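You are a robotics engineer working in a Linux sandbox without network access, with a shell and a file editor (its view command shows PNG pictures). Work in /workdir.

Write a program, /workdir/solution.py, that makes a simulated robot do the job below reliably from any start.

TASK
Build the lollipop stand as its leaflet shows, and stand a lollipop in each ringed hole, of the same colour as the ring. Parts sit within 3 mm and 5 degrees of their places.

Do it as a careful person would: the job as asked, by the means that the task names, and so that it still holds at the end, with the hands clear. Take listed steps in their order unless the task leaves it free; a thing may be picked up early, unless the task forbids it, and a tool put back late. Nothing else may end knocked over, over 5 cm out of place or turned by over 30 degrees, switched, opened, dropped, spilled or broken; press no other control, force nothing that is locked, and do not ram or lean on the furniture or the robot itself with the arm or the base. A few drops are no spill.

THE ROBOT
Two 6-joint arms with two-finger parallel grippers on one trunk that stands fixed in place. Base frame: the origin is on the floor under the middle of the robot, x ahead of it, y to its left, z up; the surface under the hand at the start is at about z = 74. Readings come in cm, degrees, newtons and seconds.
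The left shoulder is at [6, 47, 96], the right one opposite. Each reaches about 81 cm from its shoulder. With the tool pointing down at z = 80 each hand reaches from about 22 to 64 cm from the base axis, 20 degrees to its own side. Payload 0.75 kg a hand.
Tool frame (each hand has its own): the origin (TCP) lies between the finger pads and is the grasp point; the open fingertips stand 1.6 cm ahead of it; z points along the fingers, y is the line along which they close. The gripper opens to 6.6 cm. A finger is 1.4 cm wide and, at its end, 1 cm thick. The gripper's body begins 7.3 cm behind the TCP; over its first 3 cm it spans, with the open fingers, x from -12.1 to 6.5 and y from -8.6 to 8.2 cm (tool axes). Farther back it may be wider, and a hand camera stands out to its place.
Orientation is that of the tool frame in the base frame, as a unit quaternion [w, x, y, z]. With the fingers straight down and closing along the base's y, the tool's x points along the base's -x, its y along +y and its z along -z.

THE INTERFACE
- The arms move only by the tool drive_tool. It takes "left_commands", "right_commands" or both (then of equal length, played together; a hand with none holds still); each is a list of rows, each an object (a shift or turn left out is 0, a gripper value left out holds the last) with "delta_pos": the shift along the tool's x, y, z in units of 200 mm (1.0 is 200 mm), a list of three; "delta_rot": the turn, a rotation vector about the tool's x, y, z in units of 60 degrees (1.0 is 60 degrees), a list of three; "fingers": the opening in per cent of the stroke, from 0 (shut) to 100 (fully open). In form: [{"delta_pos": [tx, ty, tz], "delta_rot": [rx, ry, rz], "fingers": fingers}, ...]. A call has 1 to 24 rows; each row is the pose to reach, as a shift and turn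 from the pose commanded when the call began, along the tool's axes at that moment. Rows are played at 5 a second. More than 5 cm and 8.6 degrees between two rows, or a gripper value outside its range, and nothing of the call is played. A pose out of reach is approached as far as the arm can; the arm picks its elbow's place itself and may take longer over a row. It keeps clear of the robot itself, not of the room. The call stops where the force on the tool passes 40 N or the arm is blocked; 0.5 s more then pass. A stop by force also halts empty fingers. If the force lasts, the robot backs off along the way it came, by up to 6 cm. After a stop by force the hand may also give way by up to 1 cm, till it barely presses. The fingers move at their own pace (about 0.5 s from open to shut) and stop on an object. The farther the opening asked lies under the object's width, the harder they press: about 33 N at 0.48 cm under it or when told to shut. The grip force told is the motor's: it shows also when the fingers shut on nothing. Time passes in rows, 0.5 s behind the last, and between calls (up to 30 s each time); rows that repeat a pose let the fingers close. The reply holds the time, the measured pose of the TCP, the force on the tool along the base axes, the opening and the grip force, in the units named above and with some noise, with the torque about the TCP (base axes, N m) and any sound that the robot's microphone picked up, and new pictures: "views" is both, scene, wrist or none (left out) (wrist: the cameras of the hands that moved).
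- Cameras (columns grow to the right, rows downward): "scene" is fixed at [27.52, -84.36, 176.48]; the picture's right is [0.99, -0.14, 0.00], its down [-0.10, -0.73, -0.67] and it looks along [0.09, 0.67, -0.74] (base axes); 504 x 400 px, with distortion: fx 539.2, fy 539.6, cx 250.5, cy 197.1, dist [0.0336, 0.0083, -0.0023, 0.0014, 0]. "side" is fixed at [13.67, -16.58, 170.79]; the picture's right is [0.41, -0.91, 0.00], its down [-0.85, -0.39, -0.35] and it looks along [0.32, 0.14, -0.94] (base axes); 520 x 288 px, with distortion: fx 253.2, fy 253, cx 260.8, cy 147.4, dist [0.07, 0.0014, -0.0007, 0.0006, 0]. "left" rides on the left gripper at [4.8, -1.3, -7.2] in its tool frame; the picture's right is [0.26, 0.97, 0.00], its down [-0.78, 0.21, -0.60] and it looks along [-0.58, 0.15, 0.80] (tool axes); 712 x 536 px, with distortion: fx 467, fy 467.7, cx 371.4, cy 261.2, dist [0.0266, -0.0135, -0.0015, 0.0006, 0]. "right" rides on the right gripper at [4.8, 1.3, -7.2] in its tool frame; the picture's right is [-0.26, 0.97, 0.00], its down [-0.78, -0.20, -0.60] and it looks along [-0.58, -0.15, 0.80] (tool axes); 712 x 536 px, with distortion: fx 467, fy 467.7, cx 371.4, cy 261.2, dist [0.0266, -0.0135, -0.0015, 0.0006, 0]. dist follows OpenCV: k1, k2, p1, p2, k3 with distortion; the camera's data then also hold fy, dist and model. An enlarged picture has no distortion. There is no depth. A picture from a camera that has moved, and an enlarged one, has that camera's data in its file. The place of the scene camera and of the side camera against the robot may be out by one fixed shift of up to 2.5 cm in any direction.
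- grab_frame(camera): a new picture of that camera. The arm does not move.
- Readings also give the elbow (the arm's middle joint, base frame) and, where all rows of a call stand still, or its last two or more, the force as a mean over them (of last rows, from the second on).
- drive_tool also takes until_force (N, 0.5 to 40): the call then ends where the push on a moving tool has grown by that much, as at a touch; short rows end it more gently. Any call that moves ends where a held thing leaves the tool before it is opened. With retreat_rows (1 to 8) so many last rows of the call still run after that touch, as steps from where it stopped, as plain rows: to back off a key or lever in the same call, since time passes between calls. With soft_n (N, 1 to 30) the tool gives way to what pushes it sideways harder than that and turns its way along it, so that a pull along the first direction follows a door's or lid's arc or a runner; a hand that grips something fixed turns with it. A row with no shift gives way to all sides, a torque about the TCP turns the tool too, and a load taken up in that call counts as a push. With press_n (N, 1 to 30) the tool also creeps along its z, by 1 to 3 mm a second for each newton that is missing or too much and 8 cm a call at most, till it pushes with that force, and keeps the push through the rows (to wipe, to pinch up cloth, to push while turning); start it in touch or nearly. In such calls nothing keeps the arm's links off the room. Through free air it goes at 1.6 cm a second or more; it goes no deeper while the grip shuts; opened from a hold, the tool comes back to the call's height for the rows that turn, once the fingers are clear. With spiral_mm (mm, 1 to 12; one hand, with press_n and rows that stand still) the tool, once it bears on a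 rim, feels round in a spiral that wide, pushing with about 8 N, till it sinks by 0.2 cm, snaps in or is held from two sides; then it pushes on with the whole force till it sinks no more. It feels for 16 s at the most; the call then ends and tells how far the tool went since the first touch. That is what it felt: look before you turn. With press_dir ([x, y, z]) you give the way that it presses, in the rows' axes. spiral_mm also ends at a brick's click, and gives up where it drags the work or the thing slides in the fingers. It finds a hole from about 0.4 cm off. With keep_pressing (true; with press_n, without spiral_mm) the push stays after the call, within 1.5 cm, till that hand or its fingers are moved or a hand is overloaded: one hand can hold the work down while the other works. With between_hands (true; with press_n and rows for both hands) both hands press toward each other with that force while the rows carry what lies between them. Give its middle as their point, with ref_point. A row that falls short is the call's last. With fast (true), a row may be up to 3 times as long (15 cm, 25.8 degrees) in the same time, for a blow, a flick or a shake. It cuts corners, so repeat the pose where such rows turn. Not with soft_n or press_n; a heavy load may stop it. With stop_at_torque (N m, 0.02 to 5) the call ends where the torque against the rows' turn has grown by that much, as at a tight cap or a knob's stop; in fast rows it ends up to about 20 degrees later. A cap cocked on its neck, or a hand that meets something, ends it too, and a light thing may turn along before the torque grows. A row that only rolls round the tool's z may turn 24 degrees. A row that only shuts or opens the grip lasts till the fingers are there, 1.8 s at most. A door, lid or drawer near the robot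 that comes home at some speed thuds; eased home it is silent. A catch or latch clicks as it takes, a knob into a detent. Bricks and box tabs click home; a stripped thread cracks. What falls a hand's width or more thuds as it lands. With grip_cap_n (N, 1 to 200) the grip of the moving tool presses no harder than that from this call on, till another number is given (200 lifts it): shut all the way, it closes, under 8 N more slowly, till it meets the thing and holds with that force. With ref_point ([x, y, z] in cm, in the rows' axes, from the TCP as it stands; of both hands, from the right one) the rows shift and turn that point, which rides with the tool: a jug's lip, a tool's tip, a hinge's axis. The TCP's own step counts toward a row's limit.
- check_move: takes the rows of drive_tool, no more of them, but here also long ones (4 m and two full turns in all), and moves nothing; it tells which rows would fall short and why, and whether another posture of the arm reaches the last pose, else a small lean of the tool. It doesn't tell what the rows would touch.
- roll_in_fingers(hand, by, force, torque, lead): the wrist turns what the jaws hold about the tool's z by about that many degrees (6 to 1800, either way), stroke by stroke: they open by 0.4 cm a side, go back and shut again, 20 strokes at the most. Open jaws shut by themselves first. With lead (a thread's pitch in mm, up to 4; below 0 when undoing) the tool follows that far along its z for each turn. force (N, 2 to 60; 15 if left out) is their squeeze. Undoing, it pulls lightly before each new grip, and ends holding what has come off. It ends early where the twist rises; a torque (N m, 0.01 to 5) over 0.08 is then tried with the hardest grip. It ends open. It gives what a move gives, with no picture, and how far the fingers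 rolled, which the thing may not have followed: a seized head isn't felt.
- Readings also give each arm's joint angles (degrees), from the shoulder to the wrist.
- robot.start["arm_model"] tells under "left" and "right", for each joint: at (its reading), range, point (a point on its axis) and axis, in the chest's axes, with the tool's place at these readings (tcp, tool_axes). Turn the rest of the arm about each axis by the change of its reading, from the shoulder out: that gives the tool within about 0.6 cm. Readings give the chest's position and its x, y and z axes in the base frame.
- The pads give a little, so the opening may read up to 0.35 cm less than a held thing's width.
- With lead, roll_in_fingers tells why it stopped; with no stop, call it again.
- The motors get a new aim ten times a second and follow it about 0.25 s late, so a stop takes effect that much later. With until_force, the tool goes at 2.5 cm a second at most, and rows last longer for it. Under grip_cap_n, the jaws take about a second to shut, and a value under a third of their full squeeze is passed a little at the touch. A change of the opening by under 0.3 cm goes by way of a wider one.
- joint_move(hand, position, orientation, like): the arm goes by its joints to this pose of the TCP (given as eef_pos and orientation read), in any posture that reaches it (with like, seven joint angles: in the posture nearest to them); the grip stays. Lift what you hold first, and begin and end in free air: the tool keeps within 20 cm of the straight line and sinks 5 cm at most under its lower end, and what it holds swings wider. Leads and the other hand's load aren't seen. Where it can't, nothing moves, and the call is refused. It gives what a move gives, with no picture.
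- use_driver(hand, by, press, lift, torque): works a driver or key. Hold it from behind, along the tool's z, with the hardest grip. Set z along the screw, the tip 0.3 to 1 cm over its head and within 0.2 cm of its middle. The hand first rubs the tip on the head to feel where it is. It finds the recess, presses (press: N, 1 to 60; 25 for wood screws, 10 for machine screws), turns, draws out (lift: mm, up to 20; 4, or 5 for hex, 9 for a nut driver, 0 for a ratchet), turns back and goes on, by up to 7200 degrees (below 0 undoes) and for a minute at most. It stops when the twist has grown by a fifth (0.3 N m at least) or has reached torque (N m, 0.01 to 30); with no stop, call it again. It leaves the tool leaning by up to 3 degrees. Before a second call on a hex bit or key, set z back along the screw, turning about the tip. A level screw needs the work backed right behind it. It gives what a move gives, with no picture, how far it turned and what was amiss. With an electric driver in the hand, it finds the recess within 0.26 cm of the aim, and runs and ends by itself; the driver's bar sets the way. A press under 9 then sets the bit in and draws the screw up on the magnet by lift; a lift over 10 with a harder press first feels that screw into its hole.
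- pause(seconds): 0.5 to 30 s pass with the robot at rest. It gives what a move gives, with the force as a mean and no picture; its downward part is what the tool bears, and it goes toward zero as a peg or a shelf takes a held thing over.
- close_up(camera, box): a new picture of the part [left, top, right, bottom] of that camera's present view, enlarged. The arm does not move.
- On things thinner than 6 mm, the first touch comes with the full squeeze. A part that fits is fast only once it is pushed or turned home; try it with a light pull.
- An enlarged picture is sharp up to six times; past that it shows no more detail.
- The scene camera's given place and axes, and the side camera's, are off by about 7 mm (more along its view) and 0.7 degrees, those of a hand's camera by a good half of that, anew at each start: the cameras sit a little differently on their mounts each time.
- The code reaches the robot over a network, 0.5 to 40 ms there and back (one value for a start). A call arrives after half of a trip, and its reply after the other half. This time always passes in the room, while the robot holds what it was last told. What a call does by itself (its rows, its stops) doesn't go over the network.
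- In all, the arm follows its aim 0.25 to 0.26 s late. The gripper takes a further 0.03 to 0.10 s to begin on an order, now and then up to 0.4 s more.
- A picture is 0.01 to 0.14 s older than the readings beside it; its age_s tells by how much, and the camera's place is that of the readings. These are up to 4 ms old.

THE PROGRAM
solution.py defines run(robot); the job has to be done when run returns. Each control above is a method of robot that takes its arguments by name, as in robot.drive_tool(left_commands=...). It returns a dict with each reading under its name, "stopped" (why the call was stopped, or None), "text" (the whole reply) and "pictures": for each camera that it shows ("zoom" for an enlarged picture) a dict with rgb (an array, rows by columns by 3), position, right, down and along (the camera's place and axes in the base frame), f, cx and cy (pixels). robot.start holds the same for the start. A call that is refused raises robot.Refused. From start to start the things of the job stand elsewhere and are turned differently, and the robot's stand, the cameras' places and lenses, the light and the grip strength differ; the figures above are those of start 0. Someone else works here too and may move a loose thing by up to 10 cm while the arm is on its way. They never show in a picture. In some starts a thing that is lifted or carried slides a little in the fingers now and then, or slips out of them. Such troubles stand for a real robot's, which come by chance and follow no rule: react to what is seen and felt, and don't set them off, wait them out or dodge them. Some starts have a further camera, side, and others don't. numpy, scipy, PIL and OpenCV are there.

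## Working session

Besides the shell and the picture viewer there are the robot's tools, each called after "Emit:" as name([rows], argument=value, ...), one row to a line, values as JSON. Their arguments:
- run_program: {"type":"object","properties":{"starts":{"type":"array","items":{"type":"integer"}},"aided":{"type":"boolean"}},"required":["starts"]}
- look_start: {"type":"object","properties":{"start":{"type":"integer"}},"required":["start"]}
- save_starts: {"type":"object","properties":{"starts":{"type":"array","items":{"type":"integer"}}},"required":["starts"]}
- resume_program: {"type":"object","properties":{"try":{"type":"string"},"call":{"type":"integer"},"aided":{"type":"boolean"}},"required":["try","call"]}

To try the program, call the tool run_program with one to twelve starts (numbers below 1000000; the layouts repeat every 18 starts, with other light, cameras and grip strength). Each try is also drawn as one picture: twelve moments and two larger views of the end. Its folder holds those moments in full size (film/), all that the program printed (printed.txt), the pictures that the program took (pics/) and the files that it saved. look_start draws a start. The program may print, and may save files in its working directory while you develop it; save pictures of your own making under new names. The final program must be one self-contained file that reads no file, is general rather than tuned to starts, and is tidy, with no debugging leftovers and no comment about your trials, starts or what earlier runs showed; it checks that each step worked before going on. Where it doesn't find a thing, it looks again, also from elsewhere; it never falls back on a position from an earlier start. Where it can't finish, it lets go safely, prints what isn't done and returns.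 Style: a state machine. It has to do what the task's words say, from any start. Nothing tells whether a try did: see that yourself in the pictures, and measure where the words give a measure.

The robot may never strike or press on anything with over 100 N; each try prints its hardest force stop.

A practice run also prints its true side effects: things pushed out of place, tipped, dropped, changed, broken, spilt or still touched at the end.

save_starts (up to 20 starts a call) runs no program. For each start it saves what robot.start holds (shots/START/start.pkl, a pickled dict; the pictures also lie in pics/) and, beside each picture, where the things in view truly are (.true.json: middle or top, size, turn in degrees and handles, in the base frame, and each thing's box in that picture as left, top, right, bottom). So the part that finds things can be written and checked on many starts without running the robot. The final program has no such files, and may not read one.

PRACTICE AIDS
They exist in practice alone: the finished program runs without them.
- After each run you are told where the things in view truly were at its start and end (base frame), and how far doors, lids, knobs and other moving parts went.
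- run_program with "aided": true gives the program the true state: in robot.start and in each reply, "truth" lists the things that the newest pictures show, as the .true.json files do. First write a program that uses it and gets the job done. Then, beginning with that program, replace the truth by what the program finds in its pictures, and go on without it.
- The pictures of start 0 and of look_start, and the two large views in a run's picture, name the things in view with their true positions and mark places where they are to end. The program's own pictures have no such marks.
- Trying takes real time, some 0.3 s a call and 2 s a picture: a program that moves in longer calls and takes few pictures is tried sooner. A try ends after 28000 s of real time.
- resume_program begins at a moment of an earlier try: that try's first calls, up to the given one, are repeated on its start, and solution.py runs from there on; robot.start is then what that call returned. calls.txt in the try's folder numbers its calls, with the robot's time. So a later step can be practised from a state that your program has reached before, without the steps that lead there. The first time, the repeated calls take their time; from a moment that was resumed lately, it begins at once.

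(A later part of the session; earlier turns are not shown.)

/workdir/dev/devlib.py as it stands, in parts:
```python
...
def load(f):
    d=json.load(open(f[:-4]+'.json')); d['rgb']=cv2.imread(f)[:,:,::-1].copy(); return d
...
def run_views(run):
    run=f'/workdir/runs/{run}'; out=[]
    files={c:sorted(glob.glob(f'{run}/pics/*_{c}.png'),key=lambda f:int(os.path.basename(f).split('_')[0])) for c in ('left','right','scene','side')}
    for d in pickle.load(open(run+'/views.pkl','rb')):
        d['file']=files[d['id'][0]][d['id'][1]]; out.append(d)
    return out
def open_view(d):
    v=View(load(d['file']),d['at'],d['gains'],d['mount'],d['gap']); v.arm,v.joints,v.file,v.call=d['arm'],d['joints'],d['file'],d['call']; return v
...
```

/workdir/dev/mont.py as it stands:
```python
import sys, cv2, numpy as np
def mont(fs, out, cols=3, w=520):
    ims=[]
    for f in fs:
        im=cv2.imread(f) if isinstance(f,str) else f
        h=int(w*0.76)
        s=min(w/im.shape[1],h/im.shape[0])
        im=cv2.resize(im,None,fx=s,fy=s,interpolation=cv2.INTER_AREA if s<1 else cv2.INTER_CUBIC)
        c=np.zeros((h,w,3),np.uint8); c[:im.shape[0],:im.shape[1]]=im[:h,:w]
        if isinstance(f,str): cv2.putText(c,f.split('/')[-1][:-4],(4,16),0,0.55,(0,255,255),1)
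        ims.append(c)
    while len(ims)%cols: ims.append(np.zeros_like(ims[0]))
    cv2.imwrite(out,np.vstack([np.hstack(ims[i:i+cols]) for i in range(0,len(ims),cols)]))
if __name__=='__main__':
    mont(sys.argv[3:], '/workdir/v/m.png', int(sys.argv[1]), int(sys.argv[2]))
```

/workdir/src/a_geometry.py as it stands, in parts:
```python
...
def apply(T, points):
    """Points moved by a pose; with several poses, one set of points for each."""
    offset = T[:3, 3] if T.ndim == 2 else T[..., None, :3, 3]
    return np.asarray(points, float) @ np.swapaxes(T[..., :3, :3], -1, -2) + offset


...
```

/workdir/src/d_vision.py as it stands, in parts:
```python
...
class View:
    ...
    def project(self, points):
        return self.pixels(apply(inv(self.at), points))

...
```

Emit:
run_program(starts=[37,39,44,52])

```text
start 37: the program ran to its end; ended at 396 s after 146 calls; force stops 0; side effects: lo shelf is still touched; picture: runs/020_start37/film.png
truly, at the start (base frame, cm): stand post middle [36.7, -20.5, 79.5], turned -76.0 degrees; stand post middle [38.4, -27.3, 79.5], turned -76.0 degrees; stand shelf middle [35.2, -0.7, 74.9], turned -89.0 degrees; lollipop sign middle [46.5, -21.7, 80.7], turned -76.0 degrees; purple lollipop middle [57.9, -11.2, 74.9], turned -27.0 degrees; blue lollipop middle [38.0, 32.1, 74.9], turned -123.0 degrees; pink lollipop middle [49.8, 33.7, 74.9], turned -108.0 degrees; red lollipop middle [64.0, 30.8, 74.9], turned -22.0 degrees; yellow lollipop middle [55.3, 13.6, 74.9], turned 75.0 degrees; green lollipop middle [32.4, 14.5, 74.9], turned -135.0 degrees; orange lollipop middle [32.8, 22.9, 76.0], turned -88.0 degrees; brown lollipop middle [43.4, 19.7, 78.8], turned -129.0 degrees; lollipop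 holder middle [46.8, 23.0, 75.0], turned -90.0 degrees; stand base middle [46.8, 1.5, 75.3], turned -90.0 degrees; parts holder middle [41.9, -22.8, 75.0], turned -76.0 degrees
truly, at the end (base frame, cm): stand post middle [50.3, 10.1, 80.1], turned 15.0 degrees; stand post middle [50.3, -7.1, 80.1], turned -25.0 degrees; stand shelf middle [50.6, 1.5, 89.8], turned -89.0 degrees; lollipop sign middle [46.5, -21.7, 80.7], turned -76.0 degrees; purple lollipop middle [62.2, -30.4, 74.9], turned -114.0 degrees; blue lollipop middle [38.0, 32.1, 74.9], turned -123.0 degrees; pink lollipop middle [49.8, 33.7, 74.9], turned -108.0 degrees; red lollipop middle [64.0, 30.8, 74.9], turned -22.0 degrees; yellow lollipop middle [30.2, 40.4, 74.9], turned -6.0 degrees; green lollipop middle [32.4, 14.5, 74.9], turned -135.0 degrees; orange lollipop middle [32.8, 22.9, 76.0], turned -88.0 degrees; stand base middle [46.8, 1.5, 75.3], turned -90.0 degrees; brown lollipop middle [43.4, 19.7, 78.8], turned -129.0 degrees; lollipop leaflet middle [73.2, -4.8, 87.3], turned -91.0 degrees; lollipop holder middle [46.8, 23.0, 75.0], turned -90.0 degrees; parts holder middle [41.8, -22.9, 75.0], turned -76.0 degrees
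[142 391s] Setback: the shelf is not in the hand as it was.
[146 396s] Setback: the shelf is not in the hand as it was.
filled 2
[146 396s] real 682 s, cpu 61 s

start 39: the program ran to its end; ended at 209 s after 59 calls; force stops 0; side effects: none; picture: runs/020_start39/film.png
truly, at the start (base frame, cm): stand post middle [44.5, -22.7, 79.5], turned -105.0 degrees; stand post middle [42.7, -29.5, 79.5], turned -105.0 degrees; stand shelf middle [29.3, -3.5, 74.9], turned -90.0 degrees; lollipop sign middle [52.5, -28.5, 80.7], turned -105.0 degrees; purple lollipop middle [51.9, 8.7, 74.9], turned -78.0 degrees; blue lollipop middle [28.5, 11.7, 74.9], turned 60.0 degrees; pink lollipop middle [47.4, 25.9, 74.9], turned 111.0 degrees; red lollipop middle [38.4, 21.3, 78.8], turned -176.0 degrees; yellow lollipop middle [37.9, 26.6, 74.9], turned -95.0 degrees; green lollipop middle [54.3, 0.6, 74.9], turned -53.0 degrees; orange lollipop middle [30.3, -22.4, 74.9], turned 117.0 degrees; brown lollipop middle [38.4, 14.7, 78.8], turned -129.0 degrees; lollipop holder middle [41.8, 18.0, 75.0], turned -90.0 degrees; stand base middle [41.8, -3.5, 75.3], turned -90.0 degrees; parts holder middle [47.9, -27.3, 75.0], turned -105.0 degrees; folded orange t-shirt middle [42.0, 44.5, 77.1], turned -89.0 degrees
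truly, at the end (base frame, cm): stand post middle [44.5, -22.7, 79.5], turned -105.0 degrees; stand post middle [42.7, -29.5, 79.5], turned -105.0 degrees; stand shelf middle [29.3, -3.5, 74.9], turned -90.0 degrees; lollipop sign middle [52.5, -28.5, 80.7], turned -105.0 degrees; purple lollipop middle [51.9, 8.7, 74.9], turned -78.0 degrees; blue lollipop middle [28.5, 11.7, 74.9], turned 60.0 degrees; pink lollipop middle [47.4, 25.9, 74.9], turned 111.0 degrees; red lollipop middle [38.4, 21.3, 78.8], turned -176.0 degrees; yellow lollipop middle [37.9, 26.6, 74.9], turned -95.0 degrees; green lollipop middle [42.3, -37.1, 74.9], turned 51.0 degrees; orange lollipop middle [30.3, -22.4, 74.9], turned 117.0 degrees; green toffee middle [33.5, -42.5, 75.2], turned -89.0 degrees; parts holder middle [47.9, -27.3, 75.0], turned -105.0 degrees; purple toffee middle [41.4, -44.0, 75.2], turned -11.0 degrees; purple toffee middle [32.0, -48.0, 75.2], turned 172.0 degrees; green toffee middle [39.5, -48.7, 75.2], turned -96.0 degrees
[33 117s] Setback: the purple lollipop is not where it was.
[59 209s] Setback: the right arm stopped (stopped in row 21 (right hand): the held thing left the tool; the commanded pose is now the measured one).
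filled 0
[59 209s] real 350 s, cpu 65 s

start 44: the program ran to its end; ended at 370 s after 133 calls; force stops 1, the hardest at 42 N; side effects: lo sign is still touched; picture: runs/020_start44/film.png
truly, at the start (base frame, cm): stand post middle [36.4, -28.6, 79.5], turned -89.0 degrees; stand post middle [36.6, -35.6, 79.5], turned -89.0 degrees; stand shelf middle [33.6, -5.4, 74.9], turned -93.0 degrees; lollipop sign middle [45.7, -31.9, 80.7], turned -89.0 degrees; purple lollipop middle [55.1, -27.9, 74.9], turned -127.0 degrees; blue lollipop middle [62.8, 19.3, 74.9], turned 166.0 degrees; pink lollipop middle [58.3, 1.0, 74.9], turned -14.0 degrees; red lollipop middle [33.0, 16.2, 74.9], turned -28.0 degrees; yellow lollipop middle [32.7, 24.1, 74.9], turned 141.0 degrees; green lollipop middle [39.2, 23.8, 74.9], turned 121.0 degrees; orange lollipop middle [56.0, 26.2, 74.9], turned -5.0 degrees; parts holder middle [41.0, -32.0, 75.0], turned -89.0 degrees; brown lollipop middle [43.4, 9.7, 78.8], turned -129.0 degrees; stand base middle [46.8, -8.5, 75.3], turned -90.0 degrees; green toffee middle [38.5, -47.5, 75.2], turned -89.0 degrees; lollipop holder middle [46.8, 13.0, 75.0], turned -90.0 degrees
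truly, at the end (base frame, cm): stand post middle [50.3, 0.1, 80.1], turned -107.0 degrees; stand post middle [50.3, -17.1, 80.1], turned 40.0 degrees; stand shelf middle [50.3, -8.5, 84.5], turned -90.0 degrees; lollipop sign middle [45.5, -30.1, 80.8], turned -90.0 degrees; purple lollipop middle [55.1, -27.9, 74.9], turned -127.0 degrees; blue lollipop middle [62.8, 19.3, 74.9], turned 166.0 degrees; pink lollipop middle [58.3, 1.0, 74.9], turned -14.0 degrees; red lollipop middle [33.0, 16.2, 74.9], turned -28.0 degrees; yellow lollipop middle [32.7, 24.1, 74.9], turned 141.0 degrees; green lollipop middle [39.2, 23.8, 74.9], turned 121.0 degrees; orange lollipop middle [56.0, 26.2, 74.9], turned -5.0 degrees; parts holder middle [41.1, -30.2, 75.0], turned -90.0 degrees; green toffee middle [38.5, -47.5, 75.2], turned -89.0 degrees; purple toffee middle [46.4, -49.0, 75.2], turned -11.0 degrees; green toffee middle [54.1, -48.2, 75.2], turned 91.0 degrees; green toffee middle [44.5, -53.7, 75.2], turned -96.0 degrees
[110 310s] Setback: the right arm stopped (stopped in row 7 (right hand): the force on the tool passed its limit at 42 N (the readings are from after the stop); the commanded pose is now the measured one).
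[133 370s] Setback: the sign is not where it was.
filled 3
[133 370s] real 629 s, cpu 70 s

start 52: the program ran to its end; ended at 527 s after 198 calls; force stops 0; side effects: lo blue is still touched; lo blue does not stay where it was left; picture: runs/020_start52/film.png
truly, at the start (base frame, cm): stand post middle [42.9, -26.9, 79.5], turned -98.0 degrees; stand post middle [41.9, -33.9, 79.5], turned -98.0 degrees; stand shelf middle [32.8, -11.0, 74.9], turned -96.0 degrees; lollipop sign middle [51.5, -31.7, 80.7], turned -98.0 degrees; purple lollipop middle [59.2, -6.9, 75.0], turned -90.0 degrees; blue lollipop middle [31.3, 21.3, 74.9], turned -45.0 degrees; pink lollipop middle [45.3, 24.4, 74.9], turned -160.0 degrees; red lollipop middle [31.4, 7.2, 74.9], turned -33.0 degrees; yellow lollipop middle [52.6, 24.2, 74.9], turned -146.0 degrees; green lollipop middle [58.7, -16.2, 74.9], turned 162.0 degrees; orange lollipop middle [66.0, 22.7, 74.9], turned -142.0 degrees; brown lollipop middle [43.4, 9.7, 78.8], turned -129.0 degrees; stand base middle [46.8, -8.5, 75.3], turned -90.0 degrees; lollipop holder middle [46.8, 13.0, 75.0], turned -90.0 degrees; folded orange t-shirt middle [47.0, 39.5, 77.1], turned -89.0 degrees; parts holder middle [46.8, -31.0, 75.0], turned -98.0 degrees
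truly, at the end (base frame, cm): stand post middle [50.3, 0.1, 80.1], turned 1.0 degrees; stand post middle [50.3, -17.1, 80.1], turned -36.0 degrees; stand shelf middle [50.3, -8.5, 84.5], turned -90.0 degrees; lollipop sign middle [52.1, -8.6, 90.1], turned -90.0 degrees; purple lollipop middle [33.1, -30.6, 74.9], turned -173.0 degrees; blue lollipop middle [49.3, -7.3, 91.5], turned 71.0 degrees; pink lollipop middle [49.9, -13.4, 88.4], turned 71.0 degrees; red lollipop middle [31.4, 7.2, 74.9], turned -33.0 degrees; yellow lollipop middle [52.6, 24.2, 74.9], turned -146.0 degrees; green lollipop middle [60.6, -42.5, 74.9], turned -160.0 degrees; orange lollipop middle [66.0, 22.7, 74.9], turned -142.0 degrees; stand base middle [46.8, -8.5, 75.3], turned -90.0 degrees; brown lollipop middle [43.4, 9.7, 78.8], turned -129.0 degrees; lollipop leaflet middle [73.2, -8.5, 87.3], turned -90.0 degrees; lollipop holder middle [46.8, 13.0, 75.0], turned -90.0 degrees; purple toffee middle [37.0, -53.0, 75.2], turned 172.0 degrees
[188 508s] Setback: the tip of the blue lollipop is not to be seen.
[198 527s] Setback: the tip of the blue lollipop is not to be seen.
filled 5
[198 527s] real 865 s, cpu 70 s
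```

```bash
cd /workdir/runs; ls 020_start37; tail -n 32 020_start37/log.txt | cut -c1-200; echo ======; cat 020_start39/log.txt | cut -c1-200
```

```text
calls.txt
film
film.png
fits.pkl
log.pkl
log.txt
pics
printed.txt
solution.py
states.pkl
views.pkl
[123 352s] insert 
     entry off [ 0.14 -0.03  1.16  0.2  -0.03  1.27] turn [-0.4 -0.3  0.2] F [1.6, -0.9, 4.0] dq [-0.33  0.03  0.8  -0.21 -0.06  0.56] gap 4.71
     half off [ 0.19 -0.27  1.07  0.27 -0.27  1.38] turn [-1.  -0.5  0.2] F [0.9, -0.6, 6.9] dq [-0.3   0.26  1.3   0.18 -0.24  0.65] gap 4.7
     push 1 off [ 0.19 -0.45  0.93  0.25 -0.44  1.45] turn [-1.7 -0.6  0.2] F [-0.5, -0.3, 9.2] dq [-0.3   0.85  1.22  0.83  0.02  0.35] gap 4.7
     push 2 off [ 0.02 -0.68  0.91 -0.12 -0.67  1.49] turn [-2.  -0.7 -0.4] F [3.9, -2.7, 12.9] dq [-0.06  1.1   1.05  1.28  0.21 -0.3 ] gap 4.7
     push 5 off [-0.05 -0.42  0.44 -0.1  -0.42  0.78] turn [-1.1 -0.2 -0.2] F [-0.6, 1.3, 9.8] dq [-0.13  1.06  1.48  0.96 -0.04  0.31] gap 4.7
[129 364s] line_up 
     fit28 shelf turn [-2.9 -0.   0.2] move [0.13 0.04 0.4 ] blue 29/29 pink 11/11 purple 36/36 rim 13/28
     fit29 base turn [0.1 0.  0.6] move [-0.33 -0.59 -0.27] green 36/36 orange 36/36 red 5/10 rim 39/95 yellow 28/36
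     fit30 base turn [-0.2  0.  -0.3] move [0.47 0.56 0.15] green 36/36 orange 36/36 red 34/36 rim 76/128 yellow 35/36
     fit31 shelf turn [-0.5  0.4  0.1] move [-0.44 -0.55 -0.26] blue 52/72 pink 66/72 purple 63/72 rim 143/200
     hover off [-0.19  0.15  1.83 -0.17  0.15  1.66] turn [0.6 0.3 0.1] F [-4.5, 3.2, -1.5] dq [-0.25 -0.03 -0.01 -0.46 -0.27  0.58] gap 4.7
     hover off [ 0.14 -0.05  2.27  0.07 -0.05  2.4 ] turn [-0.4 -0.1 -0.2] F [-1.3, 2.7, -0.6] dq [-0.41 -0.09  0.54  0.   -0.42  0.09] gap 4.7
     hover off [0.06 0.03 2.18 0.09 0.03 2.2 ] turn [-0.1  0.1  0.1] F [-0.5, 0.6, -0.4] dq [-0.48 -0.19  0.8  -0.01 -0.65  0.33] gap 4.7
[135 377s] insert 
     entry off [ 0.06 -0.18  1.24  0.1  -0.18  1.32] turn [-0.3 -0.4  0.1] F [1.4, -0.7, 0.2] dq [-0.33 -0.12  0.88 -0.1  -0.27  0.45] gap 4.7
     half off [ 0.15 -0.4   1.07  0.21 -0.4   1.35] turn [-0.9 -0.7  0.2] F [0.2, 0.1, 3.4] dq [-0.32  0.12  1.21  0.23 -0.16  0.44] gap 4.7
     push 1 off [ 0.   -0.41  0.63  0.09 -0.41  0.93] turn [-1.  -0.4  0.3] F [-0.4, 2.1, 4.9] dq [-0.3   0.51  0.97  0.52 -0.12  0.54] gap 4.7
     push 2 off [ 0.06 -0.22  0.5   0.09 -0.21  0.73] turn [-0.8 -0.2  0.1] F [-0.6, 0.7, 9.4] dq [-0.47  0.52  1.1   0.61 -0.41  0.26] gap 4.7
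     push 5 off [ 0.08 -0.21  0.53  0.07 -0.21  0.68] turn [-0.5 -0.3 -0.1] F [-4.3, 4.5, 10.7] dq [-0.41  0.88  1.67  0.5  -0.47  0.38] gap 4.7
[141 389s] line_up 
     fit32 shelf turn [1.8 0.1 1.1] move [ 0.05  0.29 -0.16] blue 3/28 pink 9/11 purple 2/36 rim 3/36
Setback: the shelf is not in the hand as it was.
[142 391s] recover 
[143 392s] regain 
     fit33 base turn [-0.  -0.3 -0. ] move [-0.    0.02 -0.03] green 36/36 orange 36/36 red 36/36 rim 97/128 yellow 36/36
     fit34 base turn [-0.  -0.2 -0. ] move [-0.    0.01 -0.02] green 36/36 orange 36/36 red 36/36 rim 97/128 yellow 36/36
     fit35 base turn [-0.  -0.   0.1] move [-0.06 -0.09 -0.  ] green 72/72 orange 72/72 red 64/72 rim 177/256 yellow 70/72
     fit36 shelf turn [1.1 0.6 2.3] move [ 0.01  0.36 -0.09] blue 3/27 pink 11/11 purple 2/36 rim 4/35
Setback: the shelf is not in the hand as it was.
[146 396s] recover 
real 682 s, cpu 61 s
======
[0 0s] find_base 
[0 0s] calibrate_arms 
right [0.2  0.62 0.43 0.39 0.49 0.83 0.76 0.34] [-0.   -0.13 -0.16  3.31  1.8  -2.71 -0.05 -0.19 -0.    0.   -0.   -0.11 -0.02 -0.19 -0.05  0.33 -0.4   0.22] [40.5  -2.61 76.66] 0.8774320316336003
left [0.2  0.62 0.43 0.41 0.49 0.82 0.76 0.38 0.45 0.96 0.3  1.42 0.53 0.61 0.7  0.35] [ 0.61 -0.5   0.12 -2.42  1.7   0.43  0.12  0.05  0.   -0.    0.38  0.07  0.04  0.09  0.01 -0.36  0.21  0.1 ] [41
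[31 87s] find_parts 
    shelf [28.6 -3.5 75.8]; sign [33.5 42.8 76.4]; post [ 43.8 -22.8  79.6]; post [ 42.2 -29.6  79.6]; pink [49.6 27.1 75.4]; blue [30.4 10.2 75.3]; purple [53.6 10.5 75.4]; orange [ 32.4 -21.1  75.3]
[31 87s] choose 
[31 87s] approach ('purple lollipop', 'left', 11.6, array([56.59, 30.02]))
     fit0 purple lollipop turn [2.  0.6 0. ] move [ 0. -0. -0.] stick 28/28
Setback: the purple lollipop is not where it was.
[33 117s] recover 
[35 119s] survey 
[52 160s] find_parts 
    shelf [28.7 -3.6 75.8]; sign [ 51.9 -28.5  76.5]; post [ 42.3 -29.6  79.7]; post [ 44.  -22.8  79.5]; pink [49.6 27.  75.3]; blue [30.4 10.3 75.3]; purple [53.8 10.6 75.3]; orange [ 32.5 -21.2  75
[52 160s] choose 
[52 160s] approach ('green lollipop', 'right', 8.1, array([ 31.74, -30.16]))
     fit1 green lollipop turn [0.6 5.2 0. ] move [-0.03  0.05  0.15] head 36/41 stick 23/23
[55 199s] grasp 
     gap 2.57 miss [ 0.18  0.41 -0.12]
[58 204s] carry 
Setback: the right arm stopped (stopped in row 21 (right hand): the held thing left the tool; the commanded pose is now the measured one).
[59 209s] recover 
real 350 s, cpu 65 s
```

```bash
cd /workdir/runs; tail -n 14 020_start44/log.txt | cut -c1-200; echo ======; tail -n 48 020_start52/log.txt | cut -c1-200; cat ../dev/fv.py; cat ../dev/t27.py
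```

```text
     fit28 sign turn [ 0.1  0.9 -2.8] move [ 0.07  0.29 -0.02] foot 23/24 side 6/47 tab 23/28 top 21/31
[108 306s] grasp 
Setback: the right arm stopped (stopped in row 7 (right hand): the force on the tool passed its limit at 42 N (the readings are from after the stop); the commanded pose is now the measured one).
[110 310s] recover 
[112 313s] survey 
     home? shelf [ 0.16  0.45 -0.08  0.01  0.1  -0.04] True
[130 348s] find_parts 
    sign [ 45.9 -30.1  76.4]; pink [57.7 -1.9 75.4]; blue [63.8 22.2 75.4]; purple [ 52.9 -26.1  75.3]; orange [55.9 23.3 75.4]; green [41.9 25.4 75.4]; yellow [34.7 26.4 75.3]; red [31.7 13.5 75.3]; 
[130 348s] choose 
[130 348s] approach ('sign', 'right', 0.8, 'seat')
     fit29 sign turn [ 0.   0.1 -0.3] move [-0.2   0.01  0.  ] foot 6/6 side 0/3 tab 14/15 top 6/6
Setback: the sign is not where it was.
[133 370s] recover 
real 629 s, cpu 70 s
======
[173 470s] release 
[175 473s] check 
     fit47 pink lollipop turn [ 0.8 -2.   0. ] move [0.25 0.12 0.19] head 39/48 stick 28/38 tip 0/6
     home? pink lollipop [-0.82  2.    0.    0.04  0.03  0.2 ] True
[175 473s] choose 
[175 473s] approach ('blue lollipop', 'left', 1.2, 'seat')
     fit48 blue lollipop turn [3.2 0.5 0. ] move [ 0.07 -0.05  0.03] head 29/48 stick 38/38 tip 6/6
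[179 485s] grasp 
     gap 2.57 miss [0.09 0.08 0.  ]
     fit49 blue lollipop turn [-0.6 -5.1 -0. ] move [-0.08 -0.02 -0.13] head 24/27 stick 25/36 tip 3/6
[182 490s] carry 
[184 500s] line_up 
     fit50 blue lollipop turn [-0.8 -1.6  0. ] move [-0.01  0.    0.  ] head 17/26 stick 25/38 tip 1/6
     fit51 shelf turn [ 0.  -0.  -0.1] move [ 0.08 -0.03  0.01] blue 32/36 rim 10/17
     tip at [-0.18  1.27  0.  ] beside [ 0.3   0.85 -0.  ] pitch 83.4 [0.08 0.04 0.77]
     fit52 blue lollipop turn [0.2 0.1 0. ] move [-0.01  0.03  0.01] head 20/26 stick 26/36 tip 0/6
     fit53 shelf turn [ 0.  -0.  -0.1] move [0.02 0.   0.01] blue 27/30 rim 9/17
     tip at [0.26 0.83 0.  ] beside [ 0.3   0.85 -0.  ] pitch 83.3 [0.09 0.02 0.75]
     fit54 blue lollipop turn [0.2 0.8 0. ] move [-0.02  0.01  0.01] head 19/25 stick 27/36 tip 0/6
     fit55 shelf turn [ 0. -0.  0.] move [-0.03  0.02  0.  ] blue 26/30 rim 9/18
     tip at [0.24 0.83 0.  ] beside [ 0.3   0.85 -0.  ] pitch 82.5 [0.1  0.01 0.73]
     fit56 blue lollipop turn [-0.   0.1  0. ] move [ 0.   -0.01 -0.01] head 18/26 stick 27/36 tip 0/6
     fit57 shelf turn [ 0.  -0.  -0.1] move [ 0.03 -0.02  0.  ] blue 27/30 rim 9/17
     tip at [0.3  0.81 0.  ] beside [ 0.3   0.85 -0.  ] pitch 82.4 [0.09 0.01 0.73]
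Setback: the tip of the blue lollipop is not to be seen.
[188 508s] recover 
[189 510s] regain 
     fit58 base turn [-0.3 -0.  -0.1] move [-0.04 -0.06  0.07] green 36/36 orange 36/36 red 36/36 rim 91/128 yellow 36/36
     fit59 base turn [ 0.1  0.  -0. ] move [ 0.01  0.01 -0.04] green 36/36 orange 36/36 red 36/36 rim 94/128 yellow 36/36
     fit60 base turn [ 0.  0. -0.] move [-0.01  0.01 -0.  ] green 72/72 orange 72/72 red 72/72 rim 188/256 yellow 72/72
     fit61 blue lollipop turn [ 0.2  1.4 -0. ] move [ 0.02 -0.02  0.01] head 19/27 stick 33/36 tip 4/6
[193 518s] carry 
[194 519s] line_up 
     fit62 blue lollipop turn [0.7 2.7 0. ] move [ 0.01 -0.01 -0.02] head 19/27 stick 32/34 tip 6/6
     fit63 shelf turn [ 0.  -0.   0.1] move [-0.1  -0.05 -0.  ] blue 32/36 rim 10/19
     tip at [0.84 0.66 0.  ] beside [ 0.3   0.85 -0.  ] pitch 78.3 [0.09 0.03 0.77]
     fit64 blue lollipop turn [-0.9 -2.9 -0. ] move [-0.03  0.    0.03] head 18/27 stick 30/36 tip 2/6
     fit65 shelf turn [ 0. -0.  0.] move [ 0.05  0.   -0.  ] blue 30/33 rim 8/16
     tip at [-0.2  1.2  0. ] beside [ 0.3   0.85 -0.  ] pitch 81.3 [0.11 0.04 0.73]
     fit66 blue lollipop turn [-0.5 -2.9 -0. ] move [ 0.01  0.   -0.01] head 17/27 stick 26/38 tip 2/6
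     fit67 shelf turn [ 0. -0. -0.] move [-0.03  0.02 -0.01] blue 29/33 rim 9/17
     tip at [-0.13  1.22  0.  ] beside [ 0.3   0.85 -0.  ] pitch 84.1 [0.1  0.03 0.75]
     fit68 blue lollipop turn [0.4 0.8 0. ] move [ 0.02  0.02 -0.03] head 21/26 stick 26/36 tip 0/6
     fit69 shelf turn [ 0.  -0.   0.1] move [-0.03  0.01  0.  ] blue 27/29 rim 9/17
     tip at [0.52 0.69 0.  ] beside [ 0.3   0.85 -0.  ] pitch 83.4 [0.08 0.01 0.76]
Setback: the tip of the blue lollipop is not to be seen.
[198 527s] recover 
real 865 s, cpu 70 s
"""fv.py COLS WIDTH run:index[,index..][:z] ...  shows fits (z = crop to the part)"""
from devlib import *
def part_of(f):
    k=f['kind']; return Lollipop(f['name'].split()[0]) if k=='Lollipop' else globals()[k](f['name'])
def show(run,idx,zoom):
    F=pickle.load(open(f'/workdir/runs/{run}/fits.pkl','rb')); V={d['id']:d for d in run_views(run)}; out=[]
    for i in idx:
        f=F[i]
        for vid,at in f['views']:
            v=open_view(V[vid]); v.at=at; same=[g for g in F if any(x[0]==vid for x in g['views'])]; sc=2 if zoom else 1
            im=None
            for g in same:
                v.at=[x[1] for x in g['views'] if x[0]==vid][0]; im=draw(v,part_of(g).outline,g['pose'],im,scale=sc)
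            if zoom:
                P=part_of(f); uv=v.project(apply(f['pose'],np.vstack([e.points for e in P.outline((inv(f['pose'])@v.at)[:3,3])])))
                lo=np.clip(uv.min(0)-40,0,[712,536]); hi=np.clip(uv.max(0)+40,0,[712,536]); im=im[int(lo[1])*sc:int(hi[1])*sc,int(lo[0])*sc:int(hi[0])*sc].copy()
            cv2.putText(im,f"{i%len(F)} c{f['call']} {f['state']}",(4,18),0,0.7,(0,255,255),2); out.append(im)
    return out
if __name__=='__main__':
    if len(sys.argv)==2:
        for i,f in enumerate(pickle.load(open(f'/workdir/runs/{sys.argv[1]}/fits.pkl','rb'))): print(i,f['call'],f['state'],f['name'],end='; ')
        sys.exit()
    ims=[]
    for a in sys.argv[3:]:
        p=a.split(':'); ims+=show(p[0],[int(x) for x in p[1].split(',')],len(p)>2)
    mont(ims,'/workdir/v/m.png',int(sys.argv[1]),int(sys.argv[2]))
from devlib import *
import zlib,io
class U(pickle.Unpickler):
    def persistent_load(s,p): return globals()[p[1]] if p[0]=='class' else None
def state(run,call,name=None):
    S=[s for s in pickle.load(open(f'/workdir/runs/{run}/states.pkl','rb')) if s[0]==call and name in (None,s[1])][0]
    return U(io.BytesIO(zlib.decompress(S[2]))).load()[0]
if __name__=='__main__':
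  for call in (164,193):
    j=state('017_start8',call); m=j.move; a=m.arm; w=j.other(a)
    c,r=a.spheres(a.read,load=NO_LOAD); print(call,a.name,a.read,w.read,'tool',a.tool[:3,3],a.tool[:3,2],a.tool[:3,1],'w',w.tool[:3,3],w.tool[:3,2])
    g=w.solid().distance(c)-r; print(' watcher',g.min(),np.argmin(g),c[np.argmin(g)])
    for p in j.bench.parts:
        if p.pose is not None:
            g=np.min([s.distance(c)-r for s in p.solids()],0)
            if g.min()<3: print(' ',p.name,g.min().round(2),hand_spheres(a.gap)[np.argmin(g)] if np.argmin(g)<len(hand_spheres(1)) else 'link')
```

```bash
cd /workdir/dev; grep -n "pink" -A0 ../runs/020_start52/log.txt | head -30 | cut -c1-160; sed -n '/approach (.pink/,/release/p' ../runs/020_start52/log.txt | cut -c1-200; rm -f ../v/m.png; python3 fv.py 3 560 020_start52:45,49,50,54,62,66
```

```text
6:    shelf [ 33.6 -10.8  75.8]; sign [ 52.2 -31.5  76.4]; post [ 42.8 -33.7  79.7]; post [ 43.7 -26.8  79.5]; pink [44.9 27.4 75.4]; blue [29.9 19.4 75.3]; pur
--
85:     fit22 shelf turn [0.1 0.1 0. ] move [ 0.    0.01 -0.02] blue 36/36 pink 36/36 rim 60/60
--
88:     fit23 shelf turn [-0.8  0.1  0.1] move [-0.01  0.02 -0.04] blue 29/29 pink 36/36 rim 16/28
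--
91:     fit24 shelf turn [ 0.1  0.  -0. ] move [0.   0.01 0.01] blue 29/29 pink 36/36 rim 14/27
--
94:     fit27 shelf turn [ 0.4  0.1 -0.1] move [ 0.01 -0.18 -0.26] blue 60/72 pink 43/72 purple 72/72 rim 153/200
--
103:     fit29 shelf turn [-0.  -0.5  1. ] move [ 0.1  -0.02  0.02] blue 48/72 pink 67/72 purple 36/36 rim 85/159
--
114:     fit33 shelf turn [-0.   0.   0.2] move [ 0.14 -0.07  0.06] blue 36/36 pink 36/36 purple 36/36 rim 74/100
115:     fit34 shelf turn [ 0.1 -0.  -0. ] move [0.02 0.07 0.02] blue 36/36 pink 36/36 purple 36/36 rim 63/100
--
124:     fit36 shelf turn [-0.1 -0.   0.3] move [0.14 0.07 0.14] blue 36/36 pink 36/36 purple 36/36 rim 59/100
--
128:[145 401s] approach ('pink lollipop', 'left', 6.0, array([33.07, -2.33]))
129:     fit38 pink lollipop turn [-1.5  0.7 -0. ] move [-0.02  0.05  0.13] head 30/48 stick 36/36 tip 4/6
--
136:[157 430s] approach ('pink lollipop', 'right', 0.5, 'seat')
137:     fit39 pink lollipop turn [3.7 1.4 0. ] move [0.7  0.26 0.17] head 34/48 stick 38/38 tip 5/6
--
140:     fit40 pink lollipop turn [ 0.9 -5.3  0. ] move [ 0.02 -0.06 -0.11] head 24/31 stick 28/36 tip 4/6
--
143:     fit41 pink lollipop turn [ 0.1 -1.2  0. ] move [-0.12 -0.04  0.12] head 21/28 stick 25/36 tip 0/6
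144:     fit42 shelf turn [-0.  -0.  -0.2] move [-0.23 -0.05  0.02] pink 34/36 rim 9/19
--
146:     fit43 pink lollipop turn [-1.4  6.9 -0.1] move [ 0.01  0.   -0.  ] head 22/28 stick 30/32 tip 3/6
147:     fit44 shelf turn [-0. -0.  0.] move [-0.    0.02  0.02] pink 34/36 rim 10/20
[145 401s] approach ('pink lollipop', 'left', 6.0, array([33.07, -2.33]))
     fit38 pink lollipop turn [-1.5  0.7 -0. ] move [-0.02  0.05  0.13] head 30/48 stick 36/36 tip 4/6
[149 414s] grasp 
     gap 2.58 miss [ 0.16 -0.14  0.04]
[153 421s] carry 
[154 425s] lay_down 
[155 427s] release 
[157 430s] approach ('pink lollipop', 'right', 0.5, 'seat')
     fit39 pink lollipop turn [3.7 1.4 0. ] move [0.7  0.26 0.17] head 34/48 stick 38/38 tip 5/6
[160 442s] grasp 
     gap 2.61 miss [ 0.13 -0.06 -0.05]
     fit40 pink lollipop turn [ 0.9 -5.3  0. ] move [ 0.02 -0.06 -0.11] head 24/31 stick 28/36 tip 4/6
[163 446s] carry 
[165 457s] line_up 
     fit41 pink lollipop turn [ 0.1 -1.2  0. ] move [-0.12 -0.04  0.12] head 21/28 stick 25/36 tip 0/6
     fit42 shelf turn [-0.  -0.  -0.2] move [-0.23 -0.05  0.02] pink 34/36 rim 9/19
     tip at [-0.22 -0.57  0.  ] beside [ 0.01 -0.9  -0.  ] pitch 79.7 [0.04 0.01 0.62]
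     fit43 pink lollipop turn [-1.4  6.9 -0.1] move [ 0.01  0.   -0.  ] head 22/28 stick 30/32 tip 3/6
     fit44 shelf turn [-0. -0.  0.] move [-0.    0.02  0.02] pink 34/36 rim 10/20
     tip at [ 0.97 -0.62  0.  ] beside [ 0.01 -0.9  -0.  ] pitch 72.9 [0.04 0.01 0.63]
     fit45 pink lollipop turn [ 0.3 -0.8 -0. ] move [ 0.03  0.   -0.02] head 23/28 stick 34/34 tip 6/6
     fit46 shelf turn [-0.  -0.   0.1] move [ 0.01 -0.01  0.02] pink 33/36 rim 12/20
     tip at [-0.2  -0.83  0.  ] beside [ 0.01 -0.9   0.  ] pitch 73.6 [0.03 0.01 0.66]
     hover off [-0.04 -0.06  2.04] turn [-0.1 -0.   0.2] F [-0.5, 1.0, 1.9] dq [-0.31  0.62  0.19  0.02  0.54  0.03] gap 2.5
[169 465s] insert 
     entry off [-0.02  0.02  1.05] turn [ 0.  0. -0.] F [1.4, 0.9, 1.5] dq [-0.35  0.59  0.29 -0.16  0.51  0.09] gap 2.5
     half off [0.01 0.02 0.62] turn [-0.1  0.1 -0. ] F [0.0, 0.2, 1.2] dq [-0.32  0.35  0.41 -0.17  0.55  0.18] gap 2.5
     push 0 off [0.   0.01 0.25] turn [-0.1  0.2 -0. ] F [0.4, 0.5, 0.4] dq [-0.32  0.5   0.43 -0.32  0.59  0.39] gap 2.5
[173 470s] release 
```

View /workdir/v/m.png

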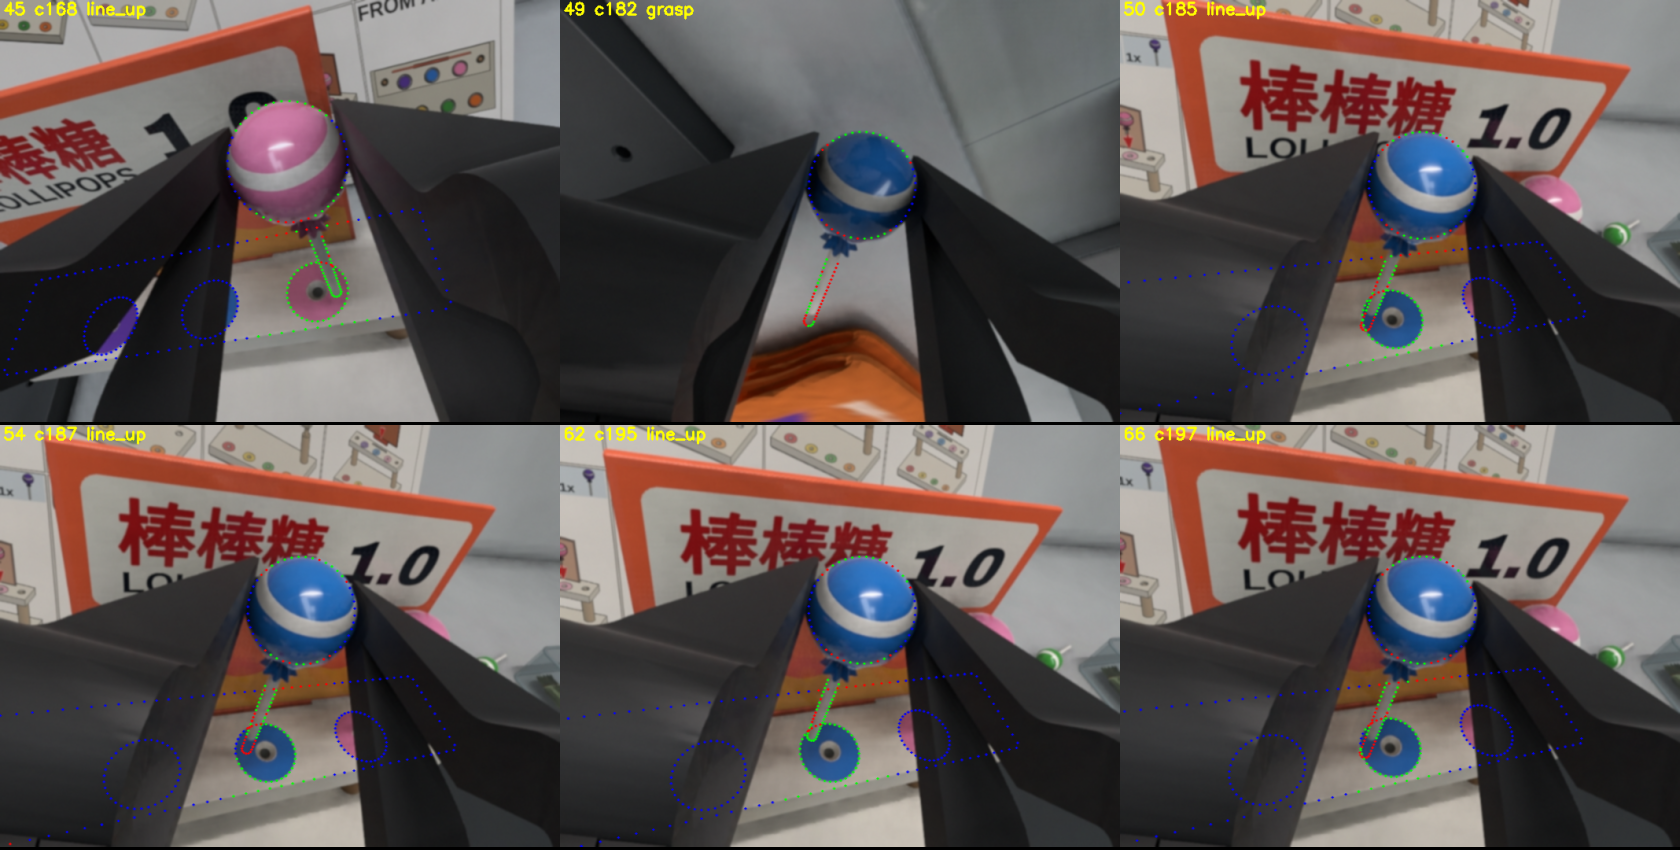

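```bash
cd /workdir/dev; cat devlib.py | head -70; cat > t44.py <<'E'
from devlib import *
run='020_start52'
F=pickle.load(open(f'/workdir/runs/{run}/fits.pkl','rb')); V={d['id']:d for d in run_views(run)}
ims=[]
for i in (41,43,45,49,50,54,62,66):
    f=F[i]; vid,at=f['views'][0]; v=open_view(V[vid]); v.at=at
    uv=v.project(apply(f['pose'],(0,0,-5.5))).astype(int)
    im=np.clip(v.rgb[uv[1]-60:uv[1]+60,uv[0]-50:uv[0]+50,::-1],0,255).astype(np.uint8)
    ims.append(cv2.resize(im,None,fx=4,fy=4,interpolation=cv2.INTER_CUBIC))
cv2.imwrite('/workdir/v/m.png',np.vstack([np.hstack(ims[:4]),np.hstack(ims[4:])]))
E
rm -f ../v/m.png; python3 t44.py
```

```text
import json, pickle, glob, os, sys, time
for _f in sorted(glob.glob('/workdir/src/*.py')):
    exec(compile(open(_f).read(), _f, 'exec'))
from mont import mont
np.set_printoptions(precision=2,suppress=True,linewidth=200)
def load(f):
    d=json.load(open(f[:-4]+'.json')); d['rgb']=cv2.imread(f)[:,:,::-1].copy(); return d
def rpose(r,h):
    w,x,y,z=r[h+'_orientation']
    return pose(Rotation.from_quat([x,y,z,w]).as_matrix(),r[h+'_eef_pos'])
def bgr(v): return np.clip(v.rgb,0,255).astype(np.uint8)[:,:,::-1].copy()
def ortho(v,T,x0,x1,y0,y1,s,z=0):
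    xs=np.arange(x1,x0,-1/s); ys=np.arange(y1,y0,-1/s)
    Y,X=np.meshgrid(ys,xs)
    uv=v.project(apply(T,np.stack([X,Y,np.full_like(X,z)],-1))).astype(np.float32)
    return cv2.remap(bgr(v),uv[...,0],uv[...,1],cv2.INTER_CUBIC)
def draw(v,outline,T,im=None,reach=2,scale=1):
    im=cv2.resize(bgr(v),None,fx=scale,fy=scale,interpolation=cv2.INTER_CUBIC) if im is None else im
    L=inv(v.at)@T
    for e in [e for e in outline(inv(L)[:3,3]) if len(e.points)]:
        px,n,seen,found=seek_edge(v,L,e,reach); uv=v.pixels(apply(L,e.points))
        for p,o,s,f in zip(uv,px,seen,found):
            c=(0,255,0) if f and np.linalg.norm(p-o)<1.2 else (0,0,255) if s else (255,0,0)
            if np.abs(p).max()<3000: cv2.circle(im,tuple(np.round(((p+.5)*scale-.5)*8).astype(int)),8,c,-1,cv2.LINE_AA,3)
    return im
def last_run(): return sorted(glob.glob('/workdir/runs/*'))[-1]
def shot(s): return pickle.load(open(f'/workdir/shots/{s}/start.pkl','rb'))
def truth(s):
    T={}
    for f in glob.glob(f'/workdir/shots/{s}/pics/*.true.json'):
        for t in json.load(open(f))['things']: T[(t['name'],tuple(t['centre']))]=t
    return list(T.values())
def run_views(run):
    run=f'/workdir/runs/{run}'; out=[]
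    files={c:sorted(glob.glob(f'{run}/pics/*_{c}.png'),key=lambda f:int(os.path.basename(f).split('_')[0])) for c in ('left','right','scene','side')}
    for d in pickle.load(open(run+'/views.pkl','rb')):
        d['file']=files[d['id'][0]][d['id'][1]]; out.append(d)
    return out
def open_view(d):
    v=View(load(d['file']),d['at'],d['gains'],d['mount'],d['gap']); v.arm,v.joints,v.file,v.call=d['arm'],d['joints'],d['file'],d['call']; return v
dev_print = print
```

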